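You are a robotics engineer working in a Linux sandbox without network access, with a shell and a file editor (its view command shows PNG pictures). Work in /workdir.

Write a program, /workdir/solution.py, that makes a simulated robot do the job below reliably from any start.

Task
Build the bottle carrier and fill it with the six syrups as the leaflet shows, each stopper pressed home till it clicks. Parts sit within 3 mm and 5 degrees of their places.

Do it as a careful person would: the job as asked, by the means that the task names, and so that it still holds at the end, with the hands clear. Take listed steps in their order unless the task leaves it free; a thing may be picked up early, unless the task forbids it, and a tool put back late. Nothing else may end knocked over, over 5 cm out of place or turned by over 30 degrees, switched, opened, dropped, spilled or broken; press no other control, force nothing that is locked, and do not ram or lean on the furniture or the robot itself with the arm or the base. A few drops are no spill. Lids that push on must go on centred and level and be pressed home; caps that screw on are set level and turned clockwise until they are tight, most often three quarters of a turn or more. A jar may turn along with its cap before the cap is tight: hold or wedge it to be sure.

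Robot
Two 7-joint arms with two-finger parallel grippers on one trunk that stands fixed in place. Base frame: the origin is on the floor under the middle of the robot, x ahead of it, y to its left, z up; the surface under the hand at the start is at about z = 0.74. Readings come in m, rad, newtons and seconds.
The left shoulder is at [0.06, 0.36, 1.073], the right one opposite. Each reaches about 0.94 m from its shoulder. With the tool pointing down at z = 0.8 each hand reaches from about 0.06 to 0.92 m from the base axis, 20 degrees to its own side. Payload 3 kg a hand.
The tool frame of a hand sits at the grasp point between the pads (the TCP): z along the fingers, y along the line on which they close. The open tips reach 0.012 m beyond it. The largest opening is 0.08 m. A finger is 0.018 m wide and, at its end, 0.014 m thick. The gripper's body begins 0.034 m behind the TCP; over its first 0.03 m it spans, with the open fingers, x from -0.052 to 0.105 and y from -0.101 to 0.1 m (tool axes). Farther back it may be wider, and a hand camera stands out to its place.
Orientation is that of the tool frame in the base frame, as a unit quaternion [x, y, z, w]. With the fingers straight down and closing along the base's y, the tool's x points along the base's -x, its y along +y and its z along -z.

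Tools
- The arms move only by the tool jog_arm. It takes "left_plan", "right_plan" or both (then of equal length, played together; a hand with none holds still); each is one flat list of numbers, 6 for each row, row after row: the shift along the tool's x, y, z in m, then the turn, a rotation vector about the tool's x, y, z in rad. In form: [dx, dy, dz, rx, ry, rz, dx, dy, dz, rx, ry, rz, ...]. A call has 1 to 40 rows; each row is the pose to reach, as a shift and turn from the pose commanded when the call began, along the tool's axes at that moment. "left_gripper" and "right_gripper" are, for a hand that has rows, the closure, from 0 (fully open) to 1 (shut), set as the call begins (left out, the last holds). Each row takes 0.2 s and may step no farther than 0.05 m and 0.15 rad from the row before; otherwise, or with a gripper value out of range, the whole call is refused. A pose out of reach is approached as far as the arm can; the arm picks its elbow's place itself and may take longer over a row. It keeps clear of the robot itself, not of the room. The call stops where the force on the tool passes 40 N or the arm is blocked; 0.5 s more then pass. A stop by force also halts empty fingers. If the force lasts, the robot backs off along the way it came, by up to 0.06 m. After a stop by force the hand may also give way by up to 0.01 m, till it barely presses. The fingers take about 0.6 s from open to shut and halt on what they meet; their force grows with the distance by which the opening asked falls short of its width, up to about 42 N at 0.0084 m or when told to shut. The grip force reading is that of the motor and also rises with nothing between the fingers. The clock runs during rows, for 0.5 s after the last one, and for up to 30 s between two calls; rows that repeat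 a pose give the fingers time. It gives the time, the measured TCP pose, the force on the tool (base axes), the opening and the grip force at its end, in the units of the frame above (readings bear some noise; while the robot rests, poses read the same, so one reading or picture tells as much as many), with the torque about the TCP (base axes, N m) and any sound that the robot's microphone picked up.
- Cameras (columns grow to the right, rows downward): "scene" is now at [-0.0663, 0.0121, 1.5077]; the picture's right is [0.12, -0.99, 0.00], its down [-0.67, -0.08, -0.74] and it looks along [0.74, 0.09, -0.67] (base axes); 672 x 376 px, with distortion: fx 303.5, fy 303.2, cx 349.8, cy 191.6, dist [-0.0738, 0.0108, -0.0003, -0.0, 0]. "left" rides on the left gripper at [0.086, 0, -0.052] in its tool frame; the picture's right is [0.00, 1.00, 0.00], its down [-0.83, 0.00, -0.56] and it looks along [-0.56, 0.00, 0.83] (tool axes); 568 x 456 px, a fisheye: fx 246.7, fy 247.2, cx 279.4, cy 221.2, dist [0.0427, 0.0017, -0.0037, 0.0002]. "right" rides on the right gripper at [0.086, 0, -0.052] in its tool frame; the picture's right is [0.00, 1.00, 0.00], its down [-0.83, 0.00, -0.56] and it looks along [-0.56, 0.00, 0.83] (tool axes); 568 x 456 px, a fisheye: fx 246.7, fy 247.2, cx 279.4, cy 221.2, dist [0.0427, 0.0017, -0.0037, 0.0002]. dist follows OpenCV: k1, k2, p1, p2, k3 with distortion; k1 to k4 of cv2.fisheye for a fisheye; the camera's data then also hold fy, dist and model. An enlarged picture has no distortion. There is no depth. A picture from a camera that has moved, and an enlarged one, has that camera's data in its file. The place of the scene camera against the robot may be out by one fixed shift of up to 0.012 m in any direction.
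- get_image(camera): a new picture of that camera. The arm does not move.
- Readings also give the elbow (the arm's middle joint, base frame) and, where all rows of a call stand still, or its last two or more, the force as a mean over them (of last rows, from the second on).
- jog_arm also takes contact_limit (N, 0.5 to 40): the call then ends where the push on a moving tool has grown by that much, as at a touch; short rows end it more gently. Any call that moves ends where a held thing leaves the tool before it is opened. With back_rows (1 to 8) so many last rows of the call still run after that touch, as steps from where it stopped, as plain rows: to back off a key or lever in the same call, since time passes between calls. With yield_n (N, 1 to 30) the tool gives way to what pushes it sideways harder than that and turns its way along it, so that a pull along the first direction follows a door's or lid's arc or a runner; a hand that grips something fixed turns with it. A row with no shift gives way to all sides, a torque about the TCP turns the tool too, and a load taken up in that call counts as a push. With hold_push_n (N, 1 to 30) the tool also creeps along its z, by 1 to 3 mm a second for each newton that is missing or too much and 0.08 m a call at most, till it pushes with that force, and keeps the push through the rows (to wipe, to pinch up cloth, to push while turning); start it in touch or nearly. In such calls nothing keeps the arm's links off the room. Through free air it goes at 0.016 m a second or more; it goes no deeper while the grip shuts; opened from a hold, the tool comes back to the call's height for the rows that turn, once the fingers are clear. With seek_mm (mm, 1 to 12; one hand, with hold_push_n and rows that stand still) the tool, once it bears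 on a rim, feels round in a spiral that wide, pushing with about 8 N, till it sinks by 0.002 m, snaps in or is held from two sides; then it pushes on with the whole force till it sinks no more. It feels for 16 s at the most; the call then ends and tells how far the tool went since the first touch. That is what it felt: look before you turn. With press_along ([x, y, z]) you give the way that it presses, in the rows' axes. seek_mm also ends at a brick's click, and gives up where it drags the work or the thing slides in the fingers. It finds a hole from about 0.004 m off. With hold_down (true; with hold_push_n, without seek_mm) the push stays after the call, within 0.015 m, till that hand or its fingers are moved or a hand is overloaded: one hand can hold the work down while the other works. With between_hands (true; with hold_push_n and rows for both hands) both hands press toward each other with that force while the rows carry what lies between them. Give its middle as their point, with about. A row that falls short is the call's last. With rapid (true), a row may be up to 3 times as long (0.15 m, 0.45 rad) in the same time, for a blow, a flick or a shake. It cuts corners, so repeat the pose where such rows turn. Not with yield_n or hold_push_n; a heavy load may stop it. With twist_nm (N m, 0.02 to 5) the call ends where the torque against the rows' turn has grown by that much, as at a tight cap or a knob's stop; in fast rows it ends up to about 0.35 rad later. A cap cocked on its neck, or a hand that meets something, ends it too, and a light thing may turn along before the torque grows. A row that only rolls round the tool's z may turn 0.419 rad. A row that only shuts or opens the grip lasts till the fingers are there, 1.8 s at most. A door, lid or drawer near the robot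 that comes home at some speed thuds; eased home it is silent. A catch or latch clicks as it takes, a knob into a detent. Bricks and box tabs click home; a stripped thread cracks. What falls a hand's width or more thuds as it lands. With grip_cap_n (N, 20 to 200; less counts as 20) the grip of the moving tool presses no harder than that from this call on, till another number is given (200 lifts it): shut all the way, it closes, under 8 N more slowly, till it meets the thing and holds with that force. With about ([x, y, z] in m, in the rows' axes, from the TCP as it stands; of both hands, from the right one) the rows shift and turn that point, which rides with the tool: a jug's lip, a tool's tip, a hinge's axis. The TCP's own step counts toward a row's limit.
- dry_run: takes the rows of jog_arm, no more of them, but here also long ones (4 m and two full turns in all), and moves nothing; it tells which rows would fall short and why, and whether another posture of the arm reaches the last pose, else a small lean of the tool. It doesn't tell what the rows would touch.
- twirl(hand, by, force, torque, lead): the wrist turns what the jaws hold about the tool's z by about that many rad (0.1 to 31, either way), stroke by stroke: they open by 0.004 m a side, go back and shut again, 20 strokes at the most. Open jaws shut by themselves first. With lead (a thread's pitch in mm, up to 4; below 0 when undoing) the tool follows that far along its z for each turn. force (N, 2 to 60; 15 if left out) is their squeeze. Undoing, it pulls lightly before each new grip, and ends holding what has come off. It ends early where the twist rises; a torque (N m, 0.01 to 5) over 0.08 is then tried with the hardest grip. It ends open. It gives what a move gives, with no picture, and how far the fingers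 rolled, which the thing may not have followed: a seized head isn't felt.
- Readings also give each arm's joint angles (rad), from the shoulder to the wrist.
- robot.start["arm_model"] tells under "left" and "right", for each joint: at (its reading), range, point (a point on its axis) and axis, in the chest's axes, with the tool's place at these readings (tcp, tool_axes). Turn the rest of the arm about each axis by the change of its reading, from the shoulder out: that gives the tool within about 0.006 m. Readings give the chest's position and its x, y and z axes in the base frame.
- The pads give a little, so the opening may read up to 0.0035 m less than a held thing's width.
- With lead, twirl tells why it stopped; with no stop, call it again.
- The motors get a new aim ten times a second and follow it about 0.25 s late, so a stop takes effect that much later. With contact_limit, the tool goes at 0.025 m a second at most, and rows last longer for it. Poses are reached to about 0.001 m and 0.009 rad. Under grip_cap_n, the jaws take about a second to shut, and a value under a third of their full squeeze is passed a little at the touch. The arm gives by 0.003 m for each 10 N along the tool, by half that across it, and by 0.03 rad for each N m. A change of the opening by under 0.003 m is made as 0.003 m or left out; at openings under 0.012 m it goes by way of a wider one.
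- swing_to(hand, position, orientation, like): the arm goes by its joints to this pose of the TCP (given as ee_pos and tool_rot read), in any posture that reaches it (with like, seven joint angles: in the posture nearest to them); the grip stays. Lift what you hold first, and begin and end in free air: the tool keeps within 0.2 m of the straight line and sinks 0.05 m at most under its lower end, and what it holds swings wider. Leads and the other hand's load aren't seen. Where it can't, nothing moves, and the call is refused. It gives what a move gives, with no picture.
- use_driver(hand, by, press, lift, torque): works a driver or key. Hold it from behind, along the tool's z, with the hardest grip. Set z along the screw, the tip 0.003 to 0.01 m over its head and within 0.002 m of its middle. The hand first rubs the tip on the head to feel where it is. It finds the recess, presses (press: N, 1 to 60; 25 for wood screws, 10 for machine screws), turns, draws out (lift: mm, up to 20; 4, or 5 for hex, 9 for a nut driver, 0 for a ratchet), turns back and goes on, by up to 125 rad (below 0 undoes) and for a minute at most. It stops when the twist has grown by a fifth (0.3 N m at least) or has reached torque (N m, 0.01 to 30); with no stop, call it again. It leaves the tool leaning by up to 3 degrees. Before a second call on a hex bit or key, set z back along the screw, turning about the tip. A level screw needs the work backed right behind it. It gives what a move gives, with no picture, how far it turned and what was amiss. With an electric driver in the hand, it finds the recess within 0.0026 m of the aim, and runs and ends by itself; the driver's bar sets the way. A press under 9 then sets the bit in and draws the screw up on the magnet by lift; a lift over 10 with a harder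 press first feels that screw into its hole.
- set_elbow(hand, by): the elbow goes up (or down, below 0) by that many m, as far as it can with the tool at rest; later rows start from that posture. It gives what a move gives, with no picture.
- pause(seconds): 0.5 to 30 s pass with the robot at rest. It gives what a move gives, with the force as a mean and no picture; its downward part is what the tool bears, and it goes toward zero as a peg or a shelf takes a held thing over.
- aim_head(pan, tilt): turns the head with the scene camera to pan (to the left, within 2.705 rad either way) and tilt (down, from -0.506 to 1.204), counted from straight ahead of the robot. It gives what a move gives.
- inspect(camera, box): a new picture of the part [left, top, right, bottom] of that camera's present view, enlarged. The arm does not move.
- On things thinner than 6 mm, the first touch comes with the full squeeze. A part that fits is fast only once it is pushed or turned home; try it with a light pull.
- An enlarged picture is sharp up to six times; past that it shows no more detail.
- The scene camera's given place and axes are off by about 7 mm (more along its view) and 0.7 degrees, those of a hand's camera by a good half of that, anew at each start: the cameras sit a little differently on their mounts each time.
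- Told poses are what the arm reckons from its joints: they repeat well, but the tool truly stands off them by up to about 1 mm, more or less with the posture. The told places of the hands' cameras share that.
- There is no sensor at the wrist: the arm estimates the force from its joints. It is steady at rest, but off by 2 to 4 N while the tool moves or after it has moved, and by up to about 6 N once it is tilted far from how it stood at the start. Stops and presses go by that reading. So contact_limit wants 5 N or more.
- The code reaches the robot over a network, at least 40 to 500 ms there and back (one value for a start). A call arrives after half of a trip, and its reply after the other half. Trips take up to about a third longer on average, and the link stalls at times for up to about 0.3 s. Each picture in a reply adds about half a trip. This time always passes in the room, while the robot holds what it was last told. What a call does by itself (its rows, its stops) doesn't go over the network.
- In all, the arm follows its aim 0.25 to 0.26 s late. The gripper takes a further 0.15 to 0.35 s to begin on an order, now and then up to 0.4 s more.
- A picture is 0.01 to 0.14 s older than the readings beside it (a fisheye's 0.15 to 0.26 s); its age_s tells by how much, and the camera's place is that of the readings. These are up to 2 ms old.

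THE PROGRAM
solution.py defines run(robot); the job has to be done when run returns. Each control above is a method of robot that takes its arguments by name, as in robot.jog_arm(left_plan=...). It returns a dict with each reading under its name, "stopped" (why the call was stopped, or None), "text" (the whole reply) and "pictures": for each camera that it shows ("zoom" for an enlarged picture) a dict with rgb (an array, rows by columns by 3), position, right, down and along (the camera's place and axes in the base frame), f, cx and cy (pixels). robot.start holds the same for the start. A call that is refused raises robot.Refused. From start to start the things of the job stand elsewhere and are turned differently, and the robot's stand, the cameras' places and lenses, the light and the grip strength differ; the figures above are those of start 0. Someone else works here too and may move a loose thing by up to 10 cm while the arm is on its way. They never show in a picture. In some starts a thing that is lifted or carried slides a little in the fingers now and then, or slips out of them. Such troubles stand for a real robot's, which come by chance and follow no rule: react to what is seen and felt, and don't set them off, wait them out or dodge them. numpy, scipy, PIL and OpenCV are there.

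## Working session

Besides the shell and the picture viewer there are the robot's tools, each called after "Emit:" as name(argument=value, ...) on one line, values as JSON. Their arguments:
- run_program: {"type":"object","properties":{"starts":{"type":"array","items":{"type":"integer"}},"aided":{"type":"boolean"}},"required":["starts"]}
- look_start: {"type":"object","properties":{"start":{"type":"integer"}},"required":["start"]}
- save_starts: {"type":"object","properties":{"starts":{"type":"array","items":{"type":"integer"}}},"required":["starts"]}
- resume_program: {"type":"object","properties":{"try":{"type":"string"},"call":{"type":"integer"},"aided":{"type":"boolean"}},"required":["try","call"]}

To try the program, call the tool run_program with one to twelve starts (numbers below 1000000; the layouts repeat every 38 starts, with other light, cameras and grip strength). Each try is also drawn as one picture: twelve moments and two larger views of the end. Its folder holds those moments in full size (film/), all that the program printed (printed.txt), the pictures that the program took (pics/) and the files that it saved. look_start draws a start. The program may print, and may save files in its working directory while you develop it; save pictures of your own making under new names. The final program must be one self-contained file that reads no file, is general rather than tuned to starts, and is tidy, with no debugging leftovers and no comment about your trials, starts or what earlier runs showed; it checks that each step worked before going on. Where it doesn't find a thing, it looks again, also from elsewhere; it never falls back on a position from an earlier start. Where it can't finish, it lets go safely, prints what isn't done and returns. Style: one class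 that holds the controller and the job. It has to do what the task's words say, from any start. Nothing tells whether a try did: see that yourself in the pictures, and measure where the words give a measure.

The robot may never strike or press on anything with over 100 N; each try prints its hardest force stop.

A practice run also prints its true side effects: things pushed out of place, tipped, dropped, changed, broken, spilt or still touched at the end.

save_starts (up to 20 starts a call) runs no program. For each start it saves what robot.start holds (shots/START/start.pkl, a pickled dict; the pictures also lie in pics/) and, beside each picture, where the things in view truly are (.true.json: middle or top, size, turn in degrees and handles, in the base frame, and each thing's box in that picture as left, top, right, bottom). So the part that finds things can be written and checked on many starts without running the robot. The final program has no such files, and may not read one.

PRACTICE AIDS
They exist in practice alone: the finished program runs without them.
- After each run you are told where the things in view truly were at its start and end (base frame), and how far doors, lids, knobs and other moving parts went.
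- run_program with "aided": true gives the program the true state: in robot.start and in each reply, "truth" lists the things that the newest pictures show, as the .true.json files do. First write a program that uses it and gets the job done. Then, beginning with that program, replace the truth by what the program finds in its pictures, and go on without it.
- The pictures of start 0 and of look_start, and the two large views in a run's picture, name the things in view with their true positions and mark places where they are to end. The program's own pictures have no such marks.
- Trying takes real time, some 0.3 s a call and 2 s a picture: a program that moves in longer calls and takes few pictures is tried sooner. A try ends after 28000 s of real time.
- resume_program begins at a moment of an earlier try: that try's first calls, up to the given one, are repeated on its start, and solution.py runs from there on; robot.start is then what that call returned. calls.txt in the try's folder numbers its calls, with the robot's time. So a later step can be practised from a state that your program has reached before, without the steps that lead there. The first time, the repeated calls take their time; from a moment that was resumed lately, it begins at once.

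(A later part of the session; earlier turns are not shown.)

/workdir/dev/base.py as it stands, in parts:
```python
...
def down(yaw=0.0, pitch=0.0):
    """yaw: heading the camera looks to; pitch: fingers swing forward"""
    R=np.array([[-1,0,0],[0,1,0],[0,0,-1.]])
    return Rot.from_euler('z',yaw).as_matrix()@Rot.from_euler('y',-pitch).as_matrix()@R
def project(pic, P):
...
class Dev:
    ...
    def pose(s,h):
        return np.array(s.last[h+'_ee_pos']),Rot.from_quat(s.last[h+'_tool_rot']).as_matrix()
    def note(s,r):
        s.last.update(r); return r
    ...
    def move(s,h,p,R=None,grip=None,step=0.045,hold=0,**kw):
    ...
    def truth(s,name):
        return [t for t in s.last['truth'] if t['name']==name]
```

View /tmp/a.png

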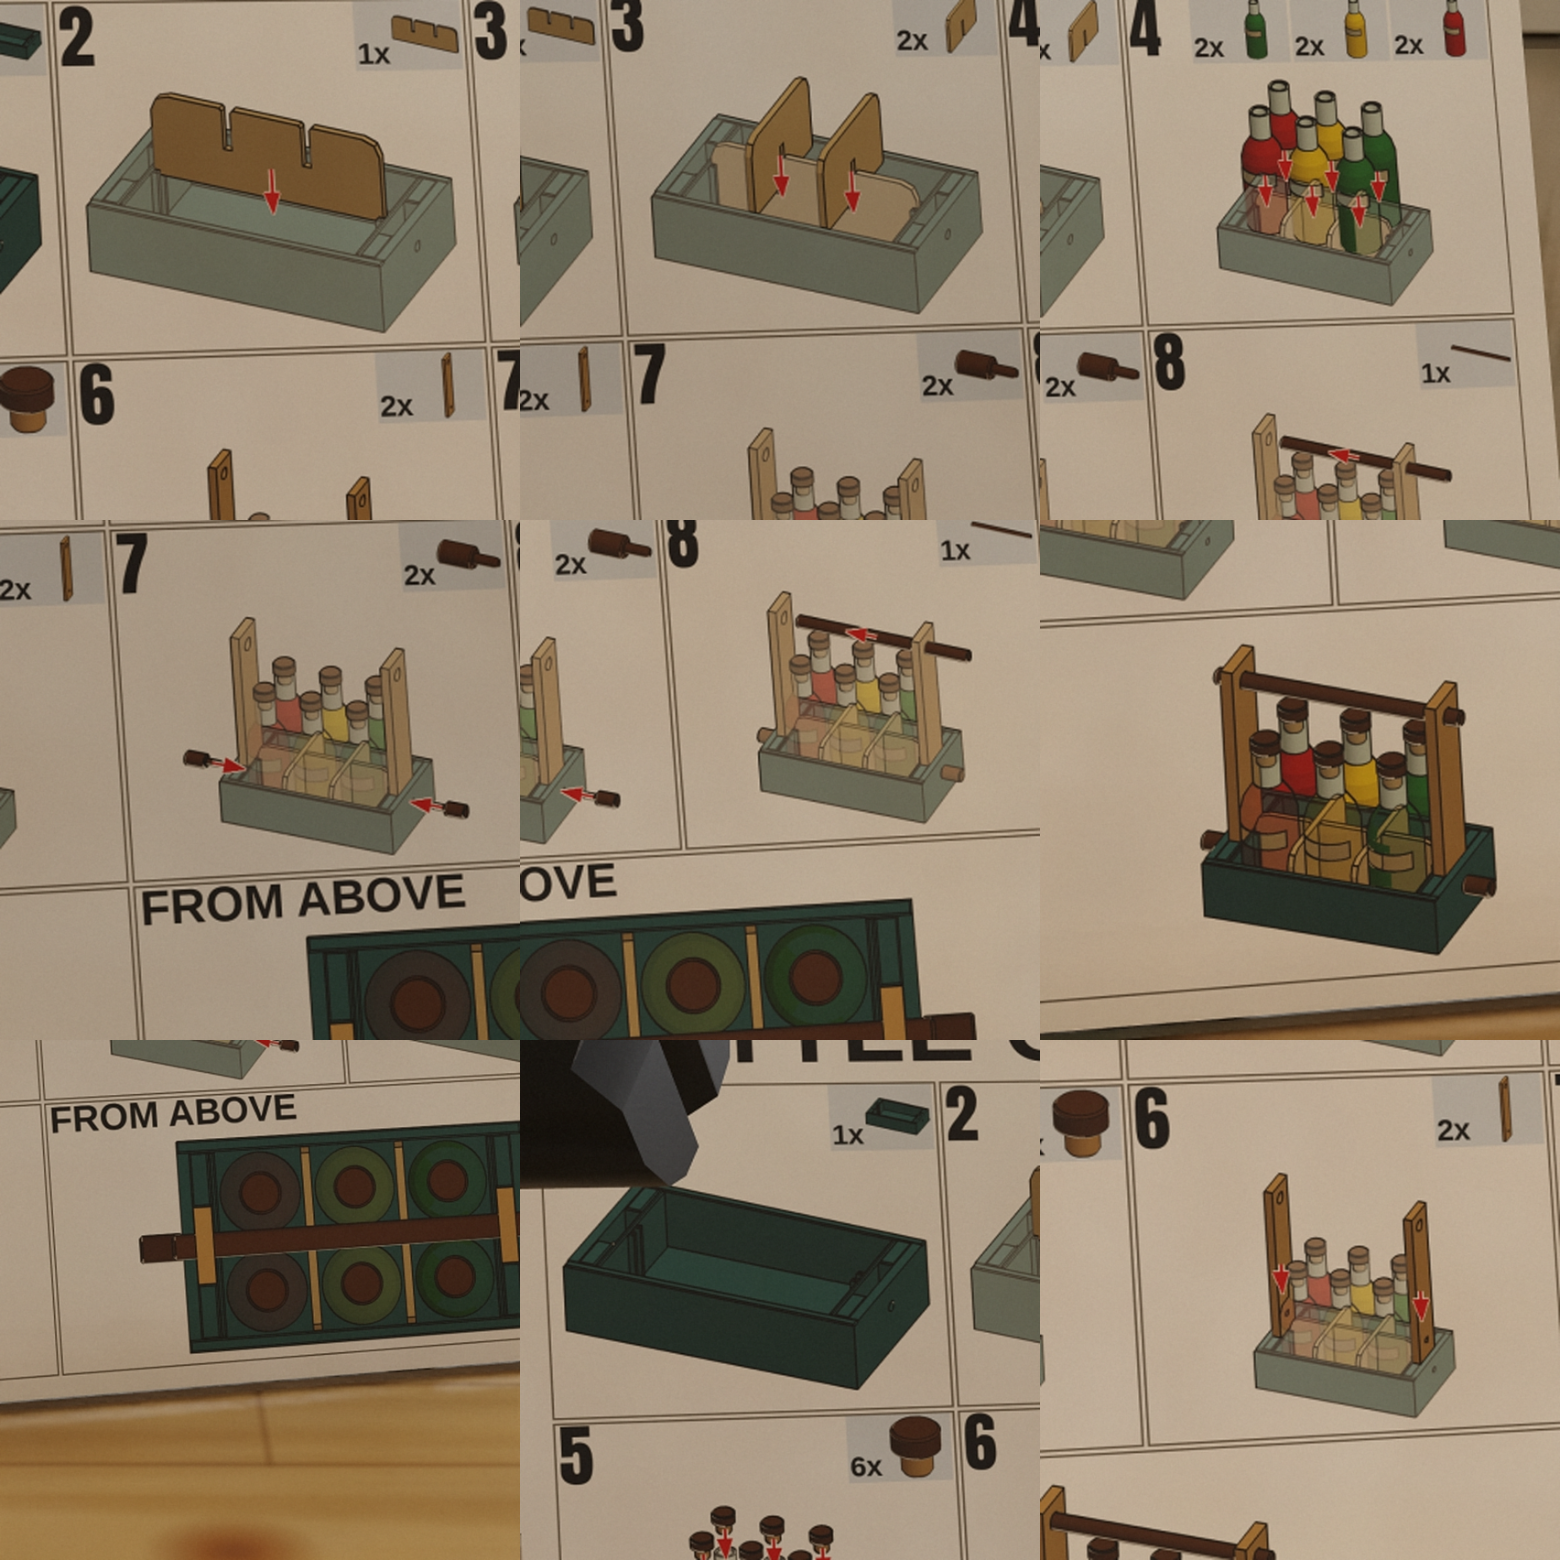

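```bash
cd /workdir; cat >> dev/base.py <<'EOF'

import builtins
LOG=open('log.txt','w')
def print(*a): builtins.print(*a,file=LOG,flush=True)
CAMP=np.array([0.086,0,-0.052])
def cam_pose(cam, yaw, pitch):
    R=down(yaw,pitch); return np.asarray(cam)-R@CAMP, R
def zoom_pts(d,c,pts,margin=8):
    pic=d.model(c); uv=project(pic,pts); lo=uv.min(0)-margin; hi=uv.max(0)+margin
    H,W=(376,672) if c=='scene' else (456,568)
    box=[int(max(0,lo[0])),int(max(0,lo[1])),int(min(W,hi[0])),int(min(H,hi[1]))]
    return d.r.inspect(camera=c,box=box)['pictures']['zoom']
def _model(s,c):
    p0=s.r.start['pictures'][c]; t0=np.array(s.r.start[c+'_ee_pos']); R0=Rot.from_quat(s.r.start[c+'_tool_rot']).as_matrix()
    t,R=s.pose(c); M=R@R0.T
    m=dict(p0); m['position']=t+M@(p0['position']-t0)
    for k in ('right','down','along'): m[k]=M@p0[k]
    return m
Dev.model=_model
def boxpts(c,size,yaw):
    Rz=Rot.from_euler('z',yaw).as_matrix()
    return np.array([np.array(c)+Rz@(np.array([a,b,e])*size)/2 for a in(-1,1) for b in(-1,1) for e in(-1,1)])
EOF
cat > dev/e1.py <<'EOF'
def run(robot):
    d=Dev(robot); T=robot.start['truth']
    t=d.truth('carrier crate')[0]; c=np.array(t['centre']); B=boxpts(c,t['size'],np.radians(t['yaw']))
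    d.move('left',[0.4,0.55,1.1],down(0.5))
    rec=[]
    for cam,yaw,pitch in [((0.70,0.0,1.0),0.4,-0.2),((0.52,-0.05,0.95),0.3,0.0),((0.66,-0.17,0.98),1.5,0.0),((0.60,0.12,1.0),-0.7,0.1),((0.56,0.0,1.12),0.0,0.3),((0.74,-0.10,1.05),2.0,-0.1)]:
        p,R=cam_pose(cam,yaw,pitch); r=d.move('right',p,R,hold=2)
        z=zoom_pts(d,'right',B); f=d.pic('right')
        rec.append(dict(pose=d.pose('right'),zoom=z,fish=f,q=r['right_joint angles']))
    pickle.dump(rec,open('crate.pkl','wb'))
    # gripper seen from the other hand
    d.move('right',[0.55,-0.10,1.05],down(0.0))
    d.move('left',[0.55,0.16,1.10],down(-1.57,0.6))
    zoom_pts(d,'left',boxpts([0.53,-0.1,1.13],np.array([0.16,0.2,0.2]),0))
    d.move('right',[0.55,-0.10,1.05],down(1.57))
    zoom_pts(d,'left',boxpts([0.55,-0.12,1.13],np.array([0.2,0.16,0.2]),0))
    pickle.dump((d.pose('left'),d.pose('right')),open('grip.pkl','wb'))
EOF
cat dev/base.py dev/e1.py > solution.py
```

```text
(no output)
```

Emit:
run_program(starts=[1], aided=true)

```text
start 1: the program ran to its end; ended at 43 s after 24 calls; force stops 0; side effects: none; picture: runs/005_start1/film.png
truly, at the start (base frame, m): carrier crate middle [0.711, 0.013, 0.77], turned 17.0 degrees; handle post middle [0.768, -0.329, 0.762], turned 2.0 degrees; locking peg middle [0.607, -0.319, 0.761], turned -88.0 degrees; short divider middle [0.655, -0.19, 0.78], turned 2.0 degrees; handle post middle [0.812, -0.418, 0.762], turned -6.0 degrees; locking peg middle [0.61, -0.404, 0.761], turned -88.0 degrees; short divider middle [0.811, -0.185, 0.78], turned 2.0 degrees; long divider middle [0.764, -0.226, 0.78], turned 2.0 degrees; handle rod middle [0.766, -0.267, 0.764], turned 2.0 degrees; raspberry syrup bottle middle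 [0.62, 0.405, 0.826], turned -90.0 degrees; raspberry syrup bottle middle [0.8, 0.405, 0.826], turned -90.0 degrees; quince syrup bottle middle [0.71, 0.405, 0.826], turned -90.0 degrees; quince syrup bottle middle [0.71, 0.31, 0.826], turned -90.0 degrees; mint syrup bottle middle [0.8, 0.31, 0.826], turned -90.0 degrees; mint syrup bottle middle [0.62, 0.31, 0.826], turned -90.0 degrees; cork stopper middle [0.615, 0.235, 0.758], turned -90.0 degrees
truly, at the end (base frame, m): carrier crate middle [0.711, 0.013, 0.77], turned 17.0 degrees; handle post middle [0.768, -0.329, 0.762], turned 2.0 degrees; locking peg middle [0.607, -0.319, 0.761], turned -88.0 degrees; short divider middle [0.655, -0.19, 0.78], turned 2.0 degrees; handle post middle [0.812, -0.418, 0.762], turned -6.0 degrees; locking peg middle [0.61, -0.404, 0.761], turned -88.0 degrees; short divider middle [0.811, -0.185, 0.78], turned 2.0 degrees; long divider middle [0.764, -0.226, 0.78], turned 2.0 degrees; handle rod middle [0.766, -0.267, 0.764], turned 2.0 degrees; raspberry syrup bottle middle [0.62, 0.405, 0.826], turned -90.0 degrees; raspberry syrup bottle middle [0.8, 0.405, 0.826], turned -90.0 degrees; quince syrup bottle middle [0.71, 0.405, 0.826], turned -90.0 degrees; quince syrup bottle middle [0.71, 0.31, 0.826], turned -90.0 degrees; mint syrup bottle middle [0.8, 0.31, 0.826], turned -90.0 degrees; mint syrup bottle middle [0.62, 0.31, 0.826], turned -90.0 degrees; cork stopper middle [0.615, 0.235, 0.758], turned -90.0 degrees
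```

```bash
cd /workdir; cat > dev/mont.py <<'EOF'
import cv2,numpy as np,glob,sys
def mont(files,cols=3,size=520,out='/tmp/a.png'):
    ims=[]
    for x in files:
        im=cv2.imread(x) if isinstance(x,str) else x
        s=size/max(im.shape[:2]); im=cv2.resize(im,None,fx=s,fy=s,interpolation=cv2.INTER_AREA if s<1 else cv2.INTER_CUBIC)
        c=np.zeros((size,size,3),np.uint8); c[:im.shape[0],:im.shape[1]]=im[:size,:size]
        if isinstance(x,str): cv2.putText(c,x.split('/')[-1][:-4],(3,14),0,0.5,(0,255,255),1)
        ims.append(c)
    while len(ims)%cols: ims.append(np.zeros_like(ims[0]))
    cv2.imwrite(out,np.vstack([np.hstack(ims[i:i+cols]) for i in range(0,len(ims),cols)]))
if __name__=='__main__':
    mont(sys.argv[3:],int(sys.argv[1]),int(sys.argv[2]))
EOF
cut -c1-150 runs/005_start1/log.txt; python3 dev/mont.py 3 520 runs/005_start1/pics/*zoom.png
```

```text
move left [0.4  0.55 1.1 ] err [-0.8  0.4  0.4] 0.0023 stop None F [0.0, 0.3, 0.2] gap 0.0799 q [-0.232, -0.527, -0.248, 2.501, -0.136, 1.161, 0.108] 
move right [0.7681 0.0288 0.932 ] err [-32.4 -31.2   9.4] 0.056 stop None F [-0.6, -0.2, -0.4] gap 0.0799 q [0.442, 1.204, 0.15, 0.45, -0.119, 1.665, 
move right [ 0.6022 -0.0246  0.898 ] err [-0.1 -0.4  1. ] 0.0022 stop None F [-0.6, -0.3, 0.5] gap 0.0799 q [0.456, 0.476, 0.105, 1.874, -0.065, 0.794
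move right [ 0.6661 -0.0842  0.928 ] err [ 0.5 -0.6  0.4] 0.0062 stop None F [-1.2, 0.1, 0.6] gap 0.0799 q [0.176, 0.527, 0.284, 1.728, -0.175, 0.913,
move right [0.6694 0.0615 0.9568] err [-0.2 -0.1  1.1] 0.0038 stop None F [-0.8, -0.2, -1.0] gap 0.0799 q [0.693, 0.707, -0.093, 1.332, -0.04, 1.082, 
move right [0.6575 0.     1.0957] err [ 0.5 -1.   1. ] 0.0067 stop None F [0.2, 0.8, -1.3] gap 0.0799 q [0.602, 0.311, -0.037, 1.665, -0.18, 0.92, 0.6
move right [ 0.7066 -0.0269  0.9897] err [-0.2 -1.  -0.1] 0.0064 stop None F [-0.8, -1.2, -1.0] gap 0.0799 q [0.319, 0.654, 0.244, 1.344, -0.262, 1.17
move right [ 0.55 -0.1   1.05] err [ 0.2 -1.1  0.1] 0.0094 stop None F [-1.1, -0.2, -0.7] gap 0.0799 q [0.408, 0.037, 0.079, 2.08, -0.002, 1.018, 0.49
move left [0.55 0.16 1.1 ] err [0.3 0.2 0.3] 0.0031 stop None F [1.6, 1.7, 0.2] gap 0.0799 q [0.738, -0.154, -0.489, 2.232, 0.621, 0.983, -1.656] []
move right [ 0.55 -0.1   1.05] err [ 0.6 -0.7 -0.1] 0.0046 stop None F [-1.5, -0.4, 0.6] gap 0.0799 q [0.37, 0.042, 0.117, 2.075, -0.002, 1.023, -1.08
```

View /tmp/a.png

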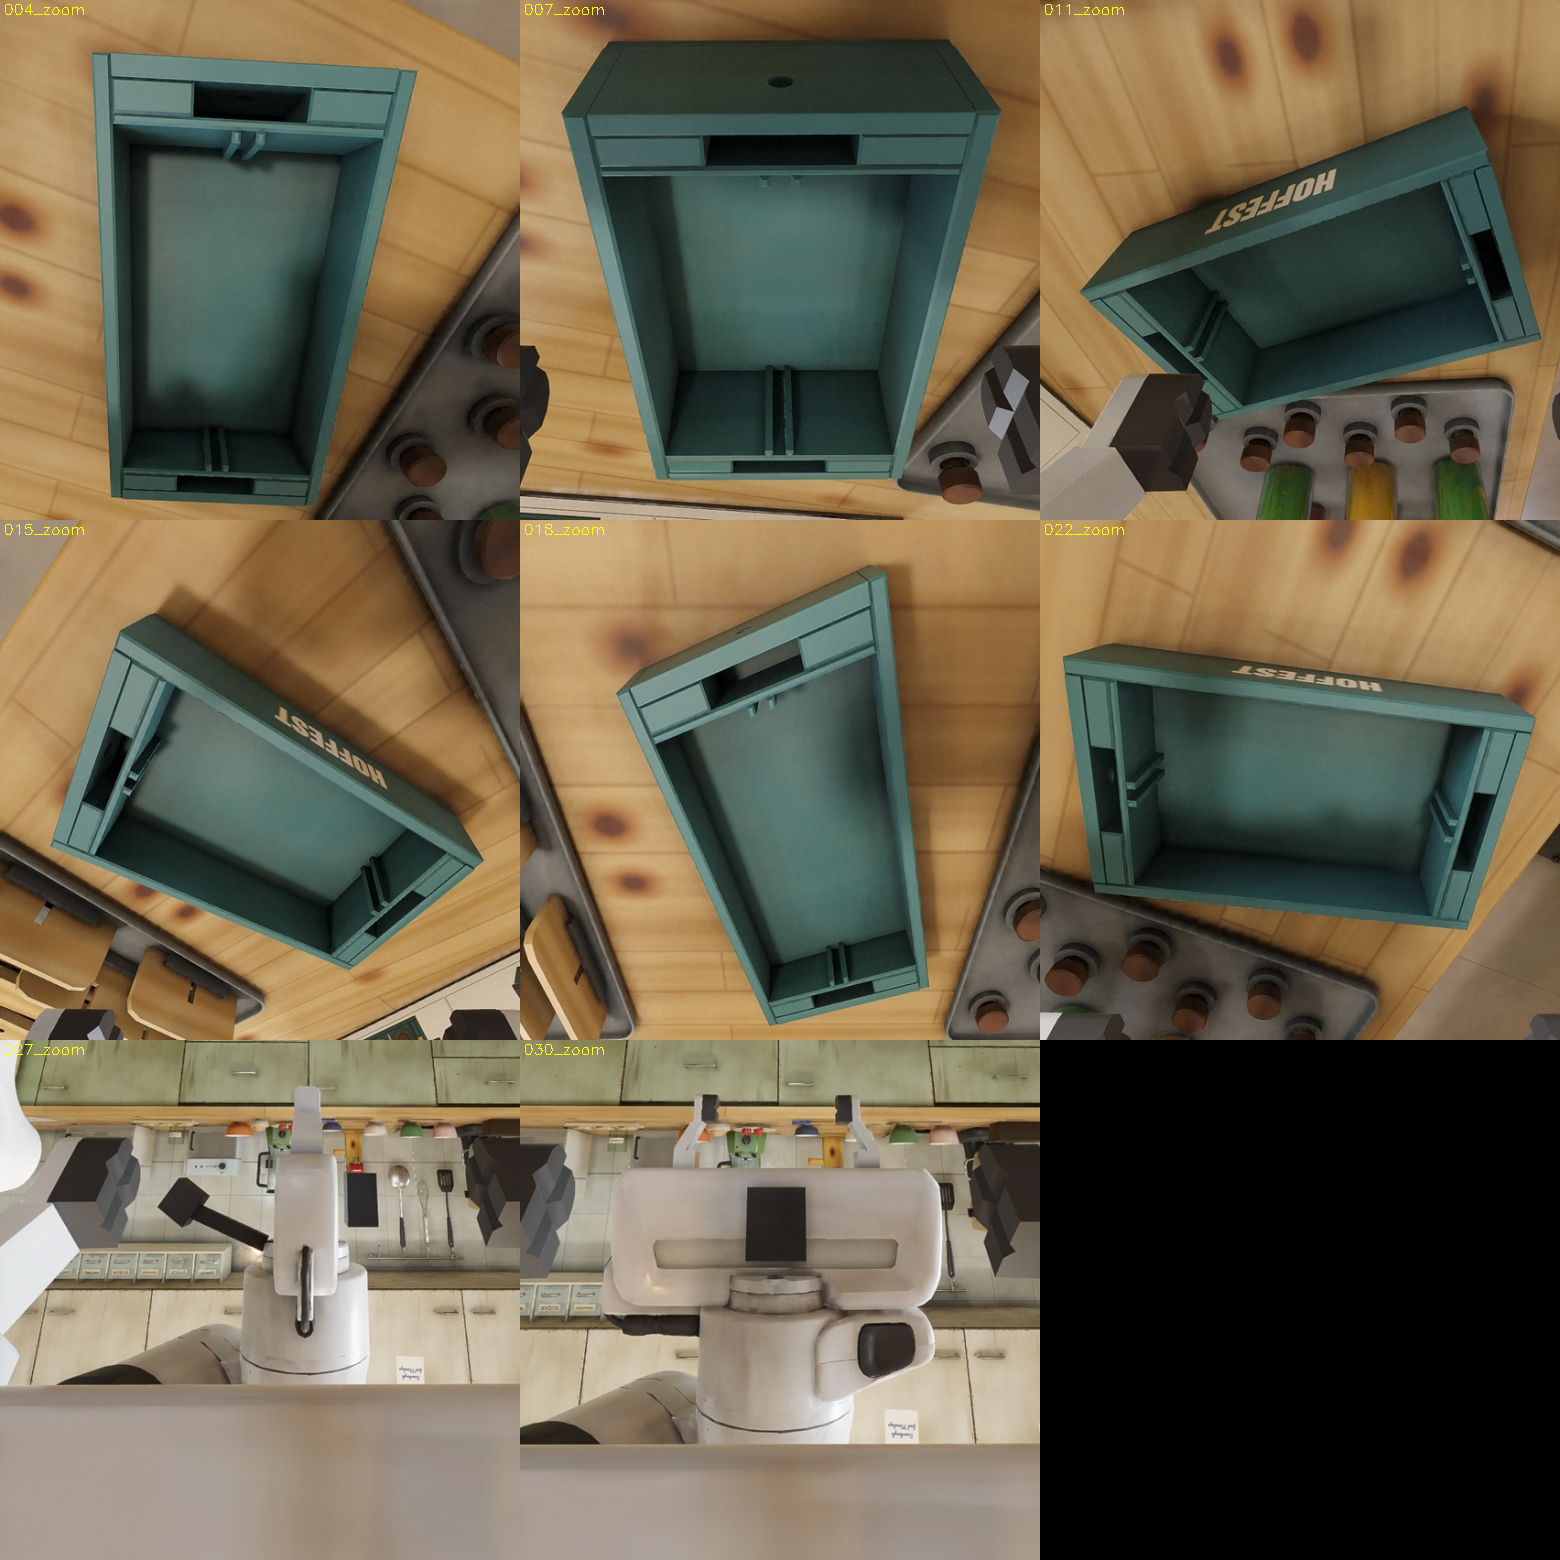

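```bash
cd /workdir; cat > dev/e1.py <<'EOF'
def run(robot):
    d=Dev(robot); T=robot.start['truth']
    t=d.truth('carrier crate')[0]; c=np.array(t['centre']); B=boxpts(c,t['size'],np.radians(t['yaw']))
    out={}
    for h,sg in (('right',1),('left',-1)):
        o='left' if h=='right' else 'right'
        d.move(o,[0.4,0.55*sg,1.1],down(0.5*sg))
        rec=[]
        for p,yaw,pitch in [((0.66,0.06,1.0),a,0) for a in (0,-1.0,1.0,2.0)]+[((0.60,0.06,0.98),0,0.3),((0.66,0.06-0.1*sg,0.96),1.2*sg,0.3),((0.62,0.06,1.0),0.0,-0.2)]:
            p=np.array(p)+[c[0]-0.71,c[1]-0.06,0]
            r=d.move(h,p,down(yaw*(sg if pitch==0 else 1),pitch),hold=2)
            z=zoom_pts(d,h,B)
            rec.append(dict(pose=d.pose(h),zoom=z,q=r[h+'_joint angles']))
        fr=[]
        d.move(h,[0.62,0.06,1.05],down(0,0))
        for g in (0,0.3,0.6,1.0):
            r=d.move(h,*d.cmd[h],grip=g,hold=6); gap=r[h+'_finger_gap']; p,R=d.pose(h)
            zs=[]
            for s in ((1,-1) if g<1 else (0,)):
                pts=boxpts([0,s*(gap/2+0.010),-0.006],np.array([0.026,0.03 if s else 0.05,0.044]),0)
                zs.append(zoom_pts(d,h,p+pts@R.T,6))
            fr.append(dict(pose=(p,R),gap=gap,zooms=zs))
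        d.move(h,*d.cmd[h],grip=0)
        out[h]=dict(crate=rec,fingers=fr)
        if h=='right':
            tp,tR=np.array([0.65,0.0,1.0]),down(0.3,0.2); cp,cR=tp.copy(),tR.copy()
            for i in range(6):
                d.move(h,cp,cR); p,R=d.pose(h)
                print('   servo',np.round((p-tp)*1000,2),np.round(Rot.from_matrix(tR.T@R).as_rotvec()*1000,1))
                cp=cp+(tp-p); cR=tR@R.T@cR
            r=d.note(robot.pause(seconds=1)); print(r['text'])
    pickle.dump(out,open('cal.pkl','wb'))
EOF
cat dev/base.py dev/e1.py > solution.py
```

```text
(no output)
```

Emit:
run_program(starts=[1,16], aided=true)

```text
start 1: the program ran to its end; ended at 109 s after 63 calls; force stops 0; side effects: none; picture: runs/006_start1/film.png
truly, at the start (base frame, m): carrier crate middle [0.711, 0.013, 0.77], turned 17.0 degrees; handle post middle [0.768, -0.329, 0.762], turned 2.0 degrees; locking peg middle [0.607, -0.319, 0.761], turned -88.0 degrees; short divider middle [0.655, -0.19, 0.78], turned 2.0 degrees; handle post middle [0.812, -0.418, 0.762], turned -6.0 degrees; locking peg middle [0.61, -0.404, 0.761], turned -88.0 degrees; short divider middle [0.811, -0.185, 0.78], turned 2.0 degrees; long divider middle [0.764, -0.226, 0.78], turned 2.0 degrees; handle rod middle [0.766, -0.267, 0.764], turned 2.0 degrees; raspberry syrup bottle middle [0.62, 0.405, 0.826], turned -90.0 degrees; raspberry syrup bottle middle [0.8, 0.405, 0.826], turned -90.0 degrees; quince syrup bottle middle [0.71, 0.405, 0.826], turned -90.0 degrees; quince syrup bottle middle [0.71, 0.31, 0.826], turned -90.0 degrees; mint syrup bottle middle [0.8, 0.31, 0.826], turned -90.0 degrees; mint syrup bottle middle [0.62, 0.31, 0.826], turned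 -90.0 degrees; cork stopper middle [0.615, 0.235, 0.758], turned -90.0 degrees
truly, at the end (base frame, m): carrier crate middle [0.711, 0.013, 0.77], turned 17.0 degrees; handle post middle [0.768, -0.329, 0.762], turned 2.0 degrees; locking peg middle [0.607, -0.319, 0.761], turned -88.0 degrees; short divider middle [0.655, -0.19, 0.78], turned 2.0 degrees; handle post middle [0.812, -0.418, 0.762], turned -6.0 degrees; locking peg middle [0.61, -0.404, 0.761], turned -88.0 degrees; short divider middle [0.811, -0.185, 0.78], turned 2.0 degrees; long divider middle [0.764, -0.226, 0.78], turned 2.0 degrees; handle rod middle [0.766, -0.267, 0.764], turned 2.0 degrees; raspberry syrup bottle middle [0.62, 0.405, 0.826], turned -90.0 degrees; raspberry syrup bottle middle [0.8, 0.405, 0.826], turned -90.0 degrees; quince syrup bottle middle [0.71, 0.405, 0.826], turned -90.0 degrees; quince syrup bottle middle [0.71, 0.31, 0.826], turned -90.0 degrees; mint syrup bottle middle [0.8, 0.31, 0.826], turned -90.0 degrees; mint syrup bottle middle [0.62, 0.31, 0.826], turned -90.0 degrees; cork stopper middle [0.615, 0.235, 0.758], turned -90.0 degrees

start 16: the program ran to its end; ended at 82 s after 63 calls; force stops 0; side effects: none; picture: runs/006_start16/film.png
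truly, at the start (base frame, m): carrier crate middle [0.714, 0.118, 0.77], turned 96.0 degrees; handle post middle [0.77, -0.23, 0.762], turned 0.0 degrees; locking peg middle [0.61, -0.215, 0.761], turned -90.0 degrees; short divider middle [0.662, -0.087, 0.78], turned 0.0 degrees; handle post middle [0.763, -0.334, 0.762], turned -170.0 degrees; locking peg middle [0.61, -0.3, 0.761], turned -90.0 degrees; short divider middle [0.818, -0.087, 0.78], turned 0.0 degrees; long divider middle [0.77, -0.127, 0.78], turned 0.0 degrees; handle rod middle [0.77, -0.168, 0.764], turned 0.0 degrees; raspberry syrup bottle middle [0.618, 0.524, 0.826], turned -90.0 degrees; raspberry syrup bottle middle [0.798, 0.523, 0.826], turned -90.0 degrees; quince syrup bottle middle [0.708, 0.524, 0.826], turned -90.0 degrees; quince syrup bottle middle [0.708, 0.429, 0.826], turned -90.0 degrees; mint syrup bottle middle [0.798, 0.428, 0.826], turned -90.0 degrees; mint syrup bottle middle [0.618, 0.429, 0.826], turned -90.0 degrees; cork stopper middle [0.612, 0.354, 0.758], turned -90.0 degrees
truly, at the end (base frame, m): carrier crate middle [0.714, 0.118, 0.77], turned 96.0 degrees; handle post middle [0.77, -0.23, 0.762], turned 0.0 degrees; locking peg middle [0.61, -0.215, 0.761], turned -90.0 degrees; short divider middle [0.662, -0.087, 0.78], turned 0.0 degrees; handle post middle [0.763, -0.334, 0.762], turned -170.0 degrees; locking peg middle [0.61, -0.3, 0.761], turned -90.0 degrees; short divider middle [0.818, -0.087, 0.78], turned 0.0 degrees; long divider middle [0.77, -0.127, 0.78], turned 0.0 degrees; handle rod middle [0.77, -0.168, 0.764], turned 0.0 degrees; raspberry syrup bottle middle [0.618, 0.524, 0.826], turned -90.0 degrees; raspberry syrup bottle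 middle [0.798, 0.523, 0.826], turned -90.0 degrees; quince syrup bottle middle [0.708, 0.524, 0.826], turned -90.0 degrees; quince syrup bottle middle [0.708, 0.429, 0.826], turned -90.0 degrees; mint syrup bottle middle [0.798, 0.428, 0.826], turned -90.0 degrees; mint syrup bottle middle [0.618, 0.429, 0.826], turned -90.0 degrees; cork stopper middle [0.612, 0.354, 0.758], turned -90.0 degrees
```

```bash
cd /workdir; grep -h servo runs/006_start*/log.txt; grep -h "^move" runs/006_start1/log.txt | cut -c1-100 | head -16; python3 dev/mont.py 4 400 $(ls runs/006_start1/pics/*zoom.png | sed -n '8,14p') $(ls runs/006_start16/pics/*zoom.png | sed -n '22,28p')
```

```text
   servo [-0.5 -0.2  0.4] [-0.6  1.4 -2.5]
   servo [0.4 0.1 0.5] [-0.2  1.4  1.4]
   servo [ 0.5  0.1 -0.5] [-0.2  1.4  1.4]
   servo [-0.7  0.1  0.5] [-0.2  1.4  1.4]
   servo [ 0.4  0.1 -0.5] [ 1.3 -8.4  1.3]
   servo [-0.7 -0.2  0.7] [-1.   1.3 -6.7]
   servo [-0.9  1.1  0.2] [ 3.1  2.1 -4.8]
   servo [ 0.8 -0.7  0.2] [-3.3 -1.3  7.7]
   servo [ 0.  -0.9  0.2] [-4.1 -1.1 -0.2]
   servo [ 0.   0.5 -0.7] [ 3.5  2.  -0.9]
   servo [-0.2  0.4  0.3] [ 3.5  2.  -0.9]
   servo [-0.1 -0.5  0.3] [-6.2 -1.4 -1.9]
move left [0.4  0.55 1.1 ] err [-0.9  0.2  0.1] 0.0023 stop None F [0.3, 0.4, -0.4] gap 0.0799 q [-0
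move right [0.661 0.013 1.   ] err [0.1 0.4 0.5] 0.002 stop None F [-1.8, -0.8, -0.2] gap 0.0799 q [
move right [0.661 0.013 1.   ] err [-0.2  0.4  0.3] 0.0035 stop None F [-1.3, -0.6, -0.3] gap 0.0799
move right [0.661 0.013 1.   ] err [-0.4  0.3  0.7] 0.0031 stop None F [-1.7, 0.3, 0.9] gap 0.0799 q
move right [0.661 0.013 1.   ] err [-0.1  0.3  0.5] 0.002 stop None F [-1.0, 0.0, -0.4] gap 0.0799 q
move right [0.601 0.013 0.98 ] err [-0.1  0.6  0.8] 0.001 stop None F [-0.9, 0.3, -0.9] gap 0.0799 q
move right [ 0.661 -0.087  0.96 ] err [ 0.3  0.3 -0.1] 0.0016 stop None F [0.3, -0.1, 0.3] gap 0.079
move right [0.621 0.013 1.   ] err [-0.2 -0.1  0.6] 0.0048 stop None F [-1.1, -0.7, 0.7] gap 0.0799 
move right [0.62 0.06 1.05] err [ 0.3 -0.1  0.9] 0.002 stop None F [-0.5, -0.8, -1.5] gap 0.0799 q [
move right [0.62 0.06 1.05] err [-0.4  0.1  0.6] 0.0028 stop None F [-0.5, -0.9, -0.9] gap 0.0799 q 
move right [0.62 0.06 1.05] err [-0.4  0.1  0.6] 0.0028 stop None F [-0.5, -0.8, -0.8] gap 0.0559 q 
move right [0.62 0.06 1.05] err [-0.4  0.1  0.6] 0.0028 stop None F [-0.6, -0.8, -1.0] gap 0.0318 q 
move right [0.62 0.06 1.05] err [-0.4  0.1  0.6] 0.0028 stop None F [-0.5, -0.8, -0.9] gap 0.0 q [0.
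move right [0.62 0.06 1.05] err [-0.4  0.1  0.6] 0.0028 stop None F [-0.5, -0.7, -0.9] gap 0.0795 q 
move right [0.65 0.   1.  ] err [-0.5 -0.2  0.4] 0.0029 stop None F [-1.3, -0.2, 0.0] gap 0.0795 q [
move right [6.505e-01 2.000e-04 9.996e-01] err [-0.1 -0.1  0.9] 0.0031 stop None F [-1.5, -0.3, -0.1
```

View /tmp/a.png

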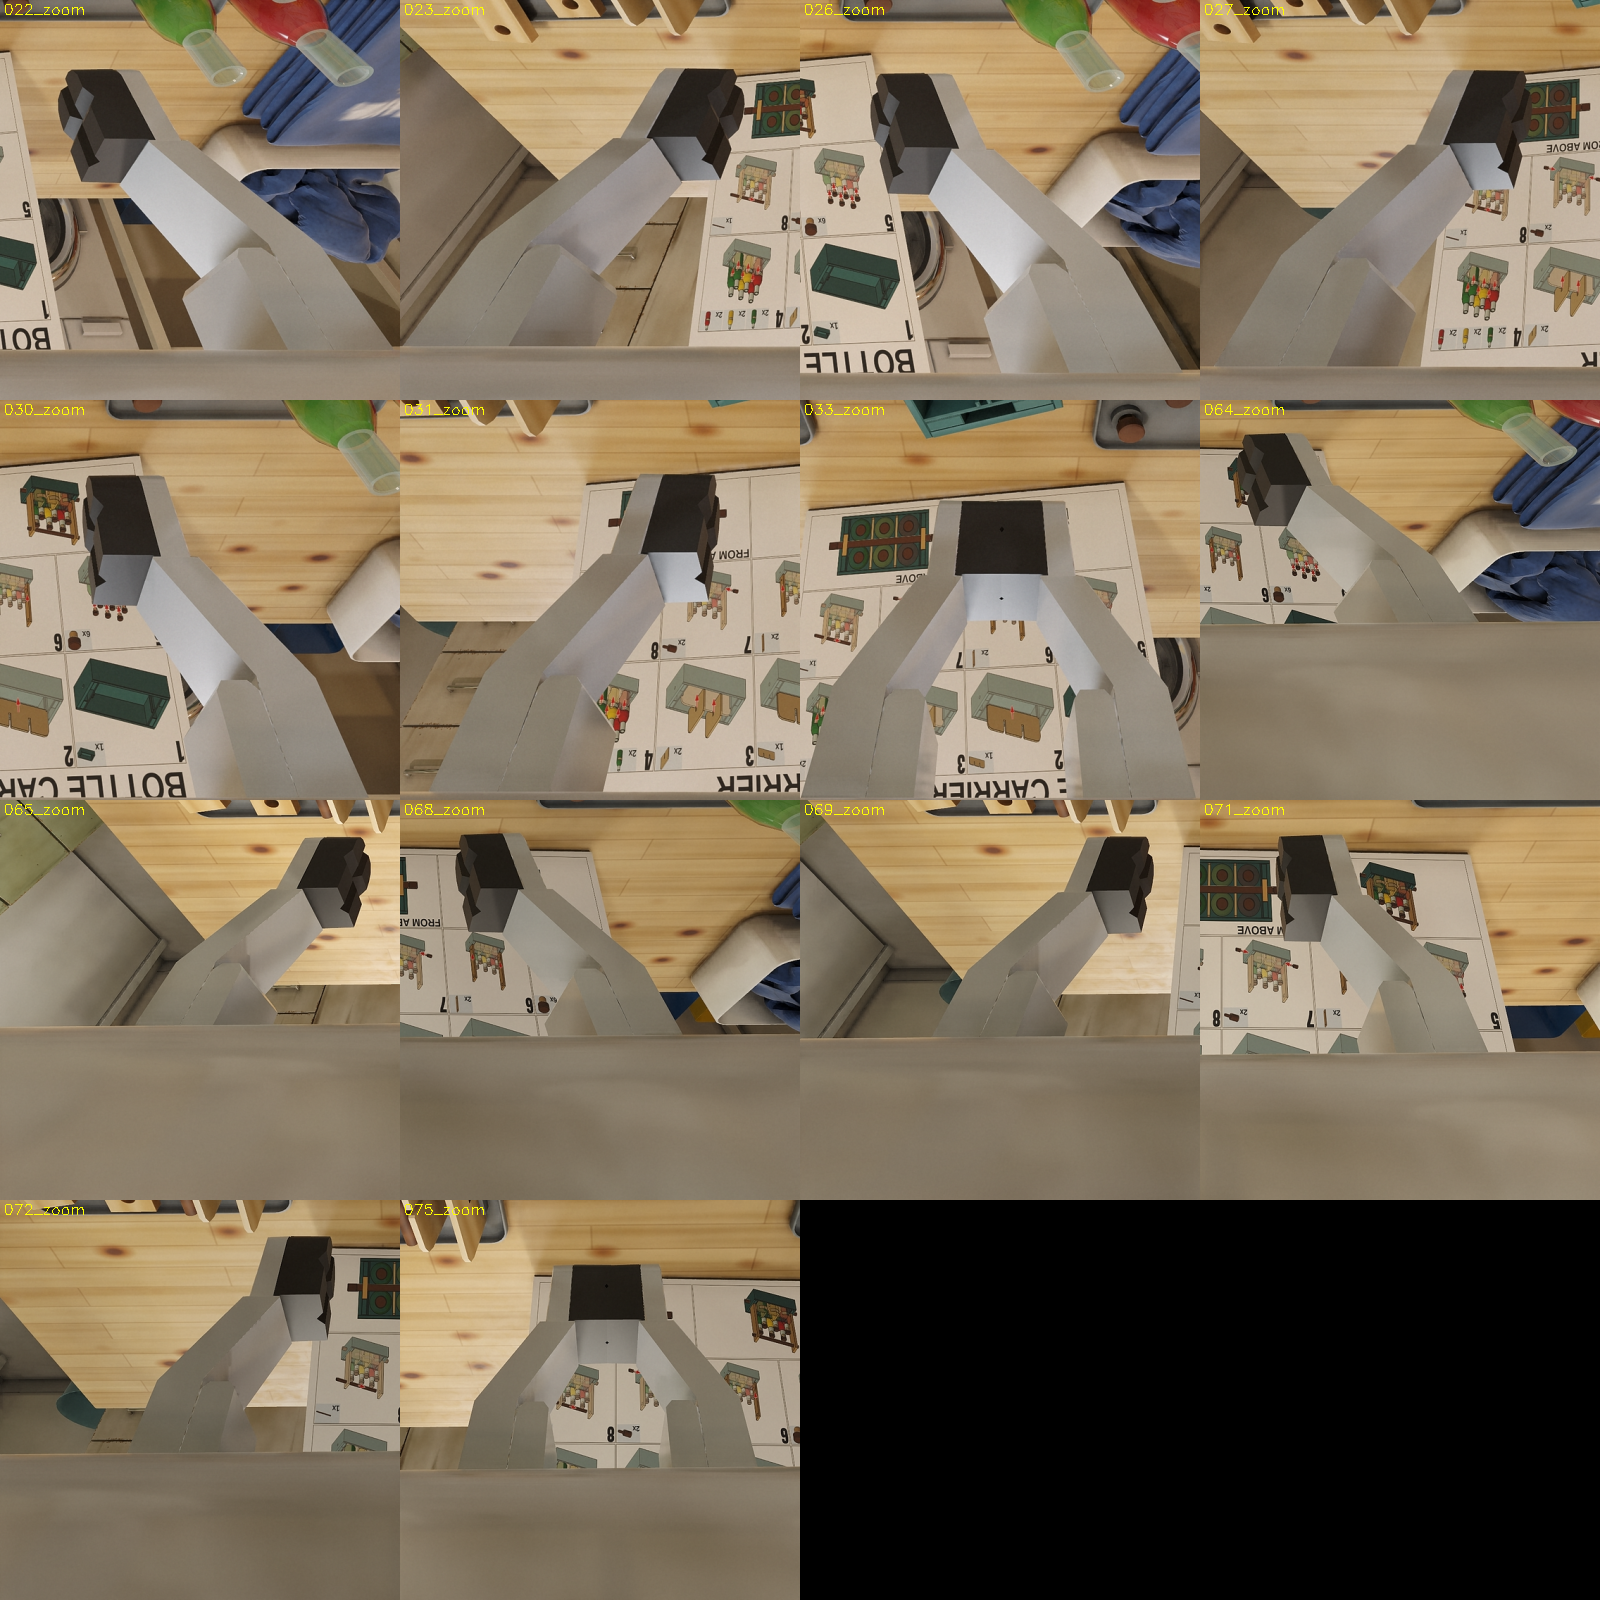

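```bash
cd /workdir; cat runs/006_start1/pics/022_zoom.json; echo; cat runs/006_start16/pics/064_zoom.json; echo; python3 -c "
import sys; sys.path.insert(0,'dev')
from mont import *
import pickle
ims=[]
for s in [10,11,18,1,2,4,5,8,13,15,16,17]:
    d=pickle.load(open(f'shots/{s}/start.pkl','rb'))
    im=cv2.cvtColor(d['pictures']['left']['rgb'],cv2.COLOR_RGB2BGR)[50:360,170:480].copy()
    cv2.putText(im,str(s),(5,20),0,0.7,(0,255,255),2); ims.append(im)
mont(ims,4,420)
"
```

```text
{"position": [0.5331, 0.0603, 1.1027], "right": [-0.0025, 1.0, 0.0033], "down": [0.8266, 0.0002, 0.5629], "along": [0.5629, 0.0041, -0.8266], "f": 573.4, "cx": -143.0, "cy": -107.3, "age_s": 0.207}
{"position": [0.5338, 0.0611, 1.1008], "right": [0.0032, 1.0, -0.0016], "down": [0.8276, -0.0017, 0.5614], "along": [0.5614, -0.0032, -0.8276], "f": 557.6, "cx": -143.5, "cy": -106.6, "age_s": 0.181}
```

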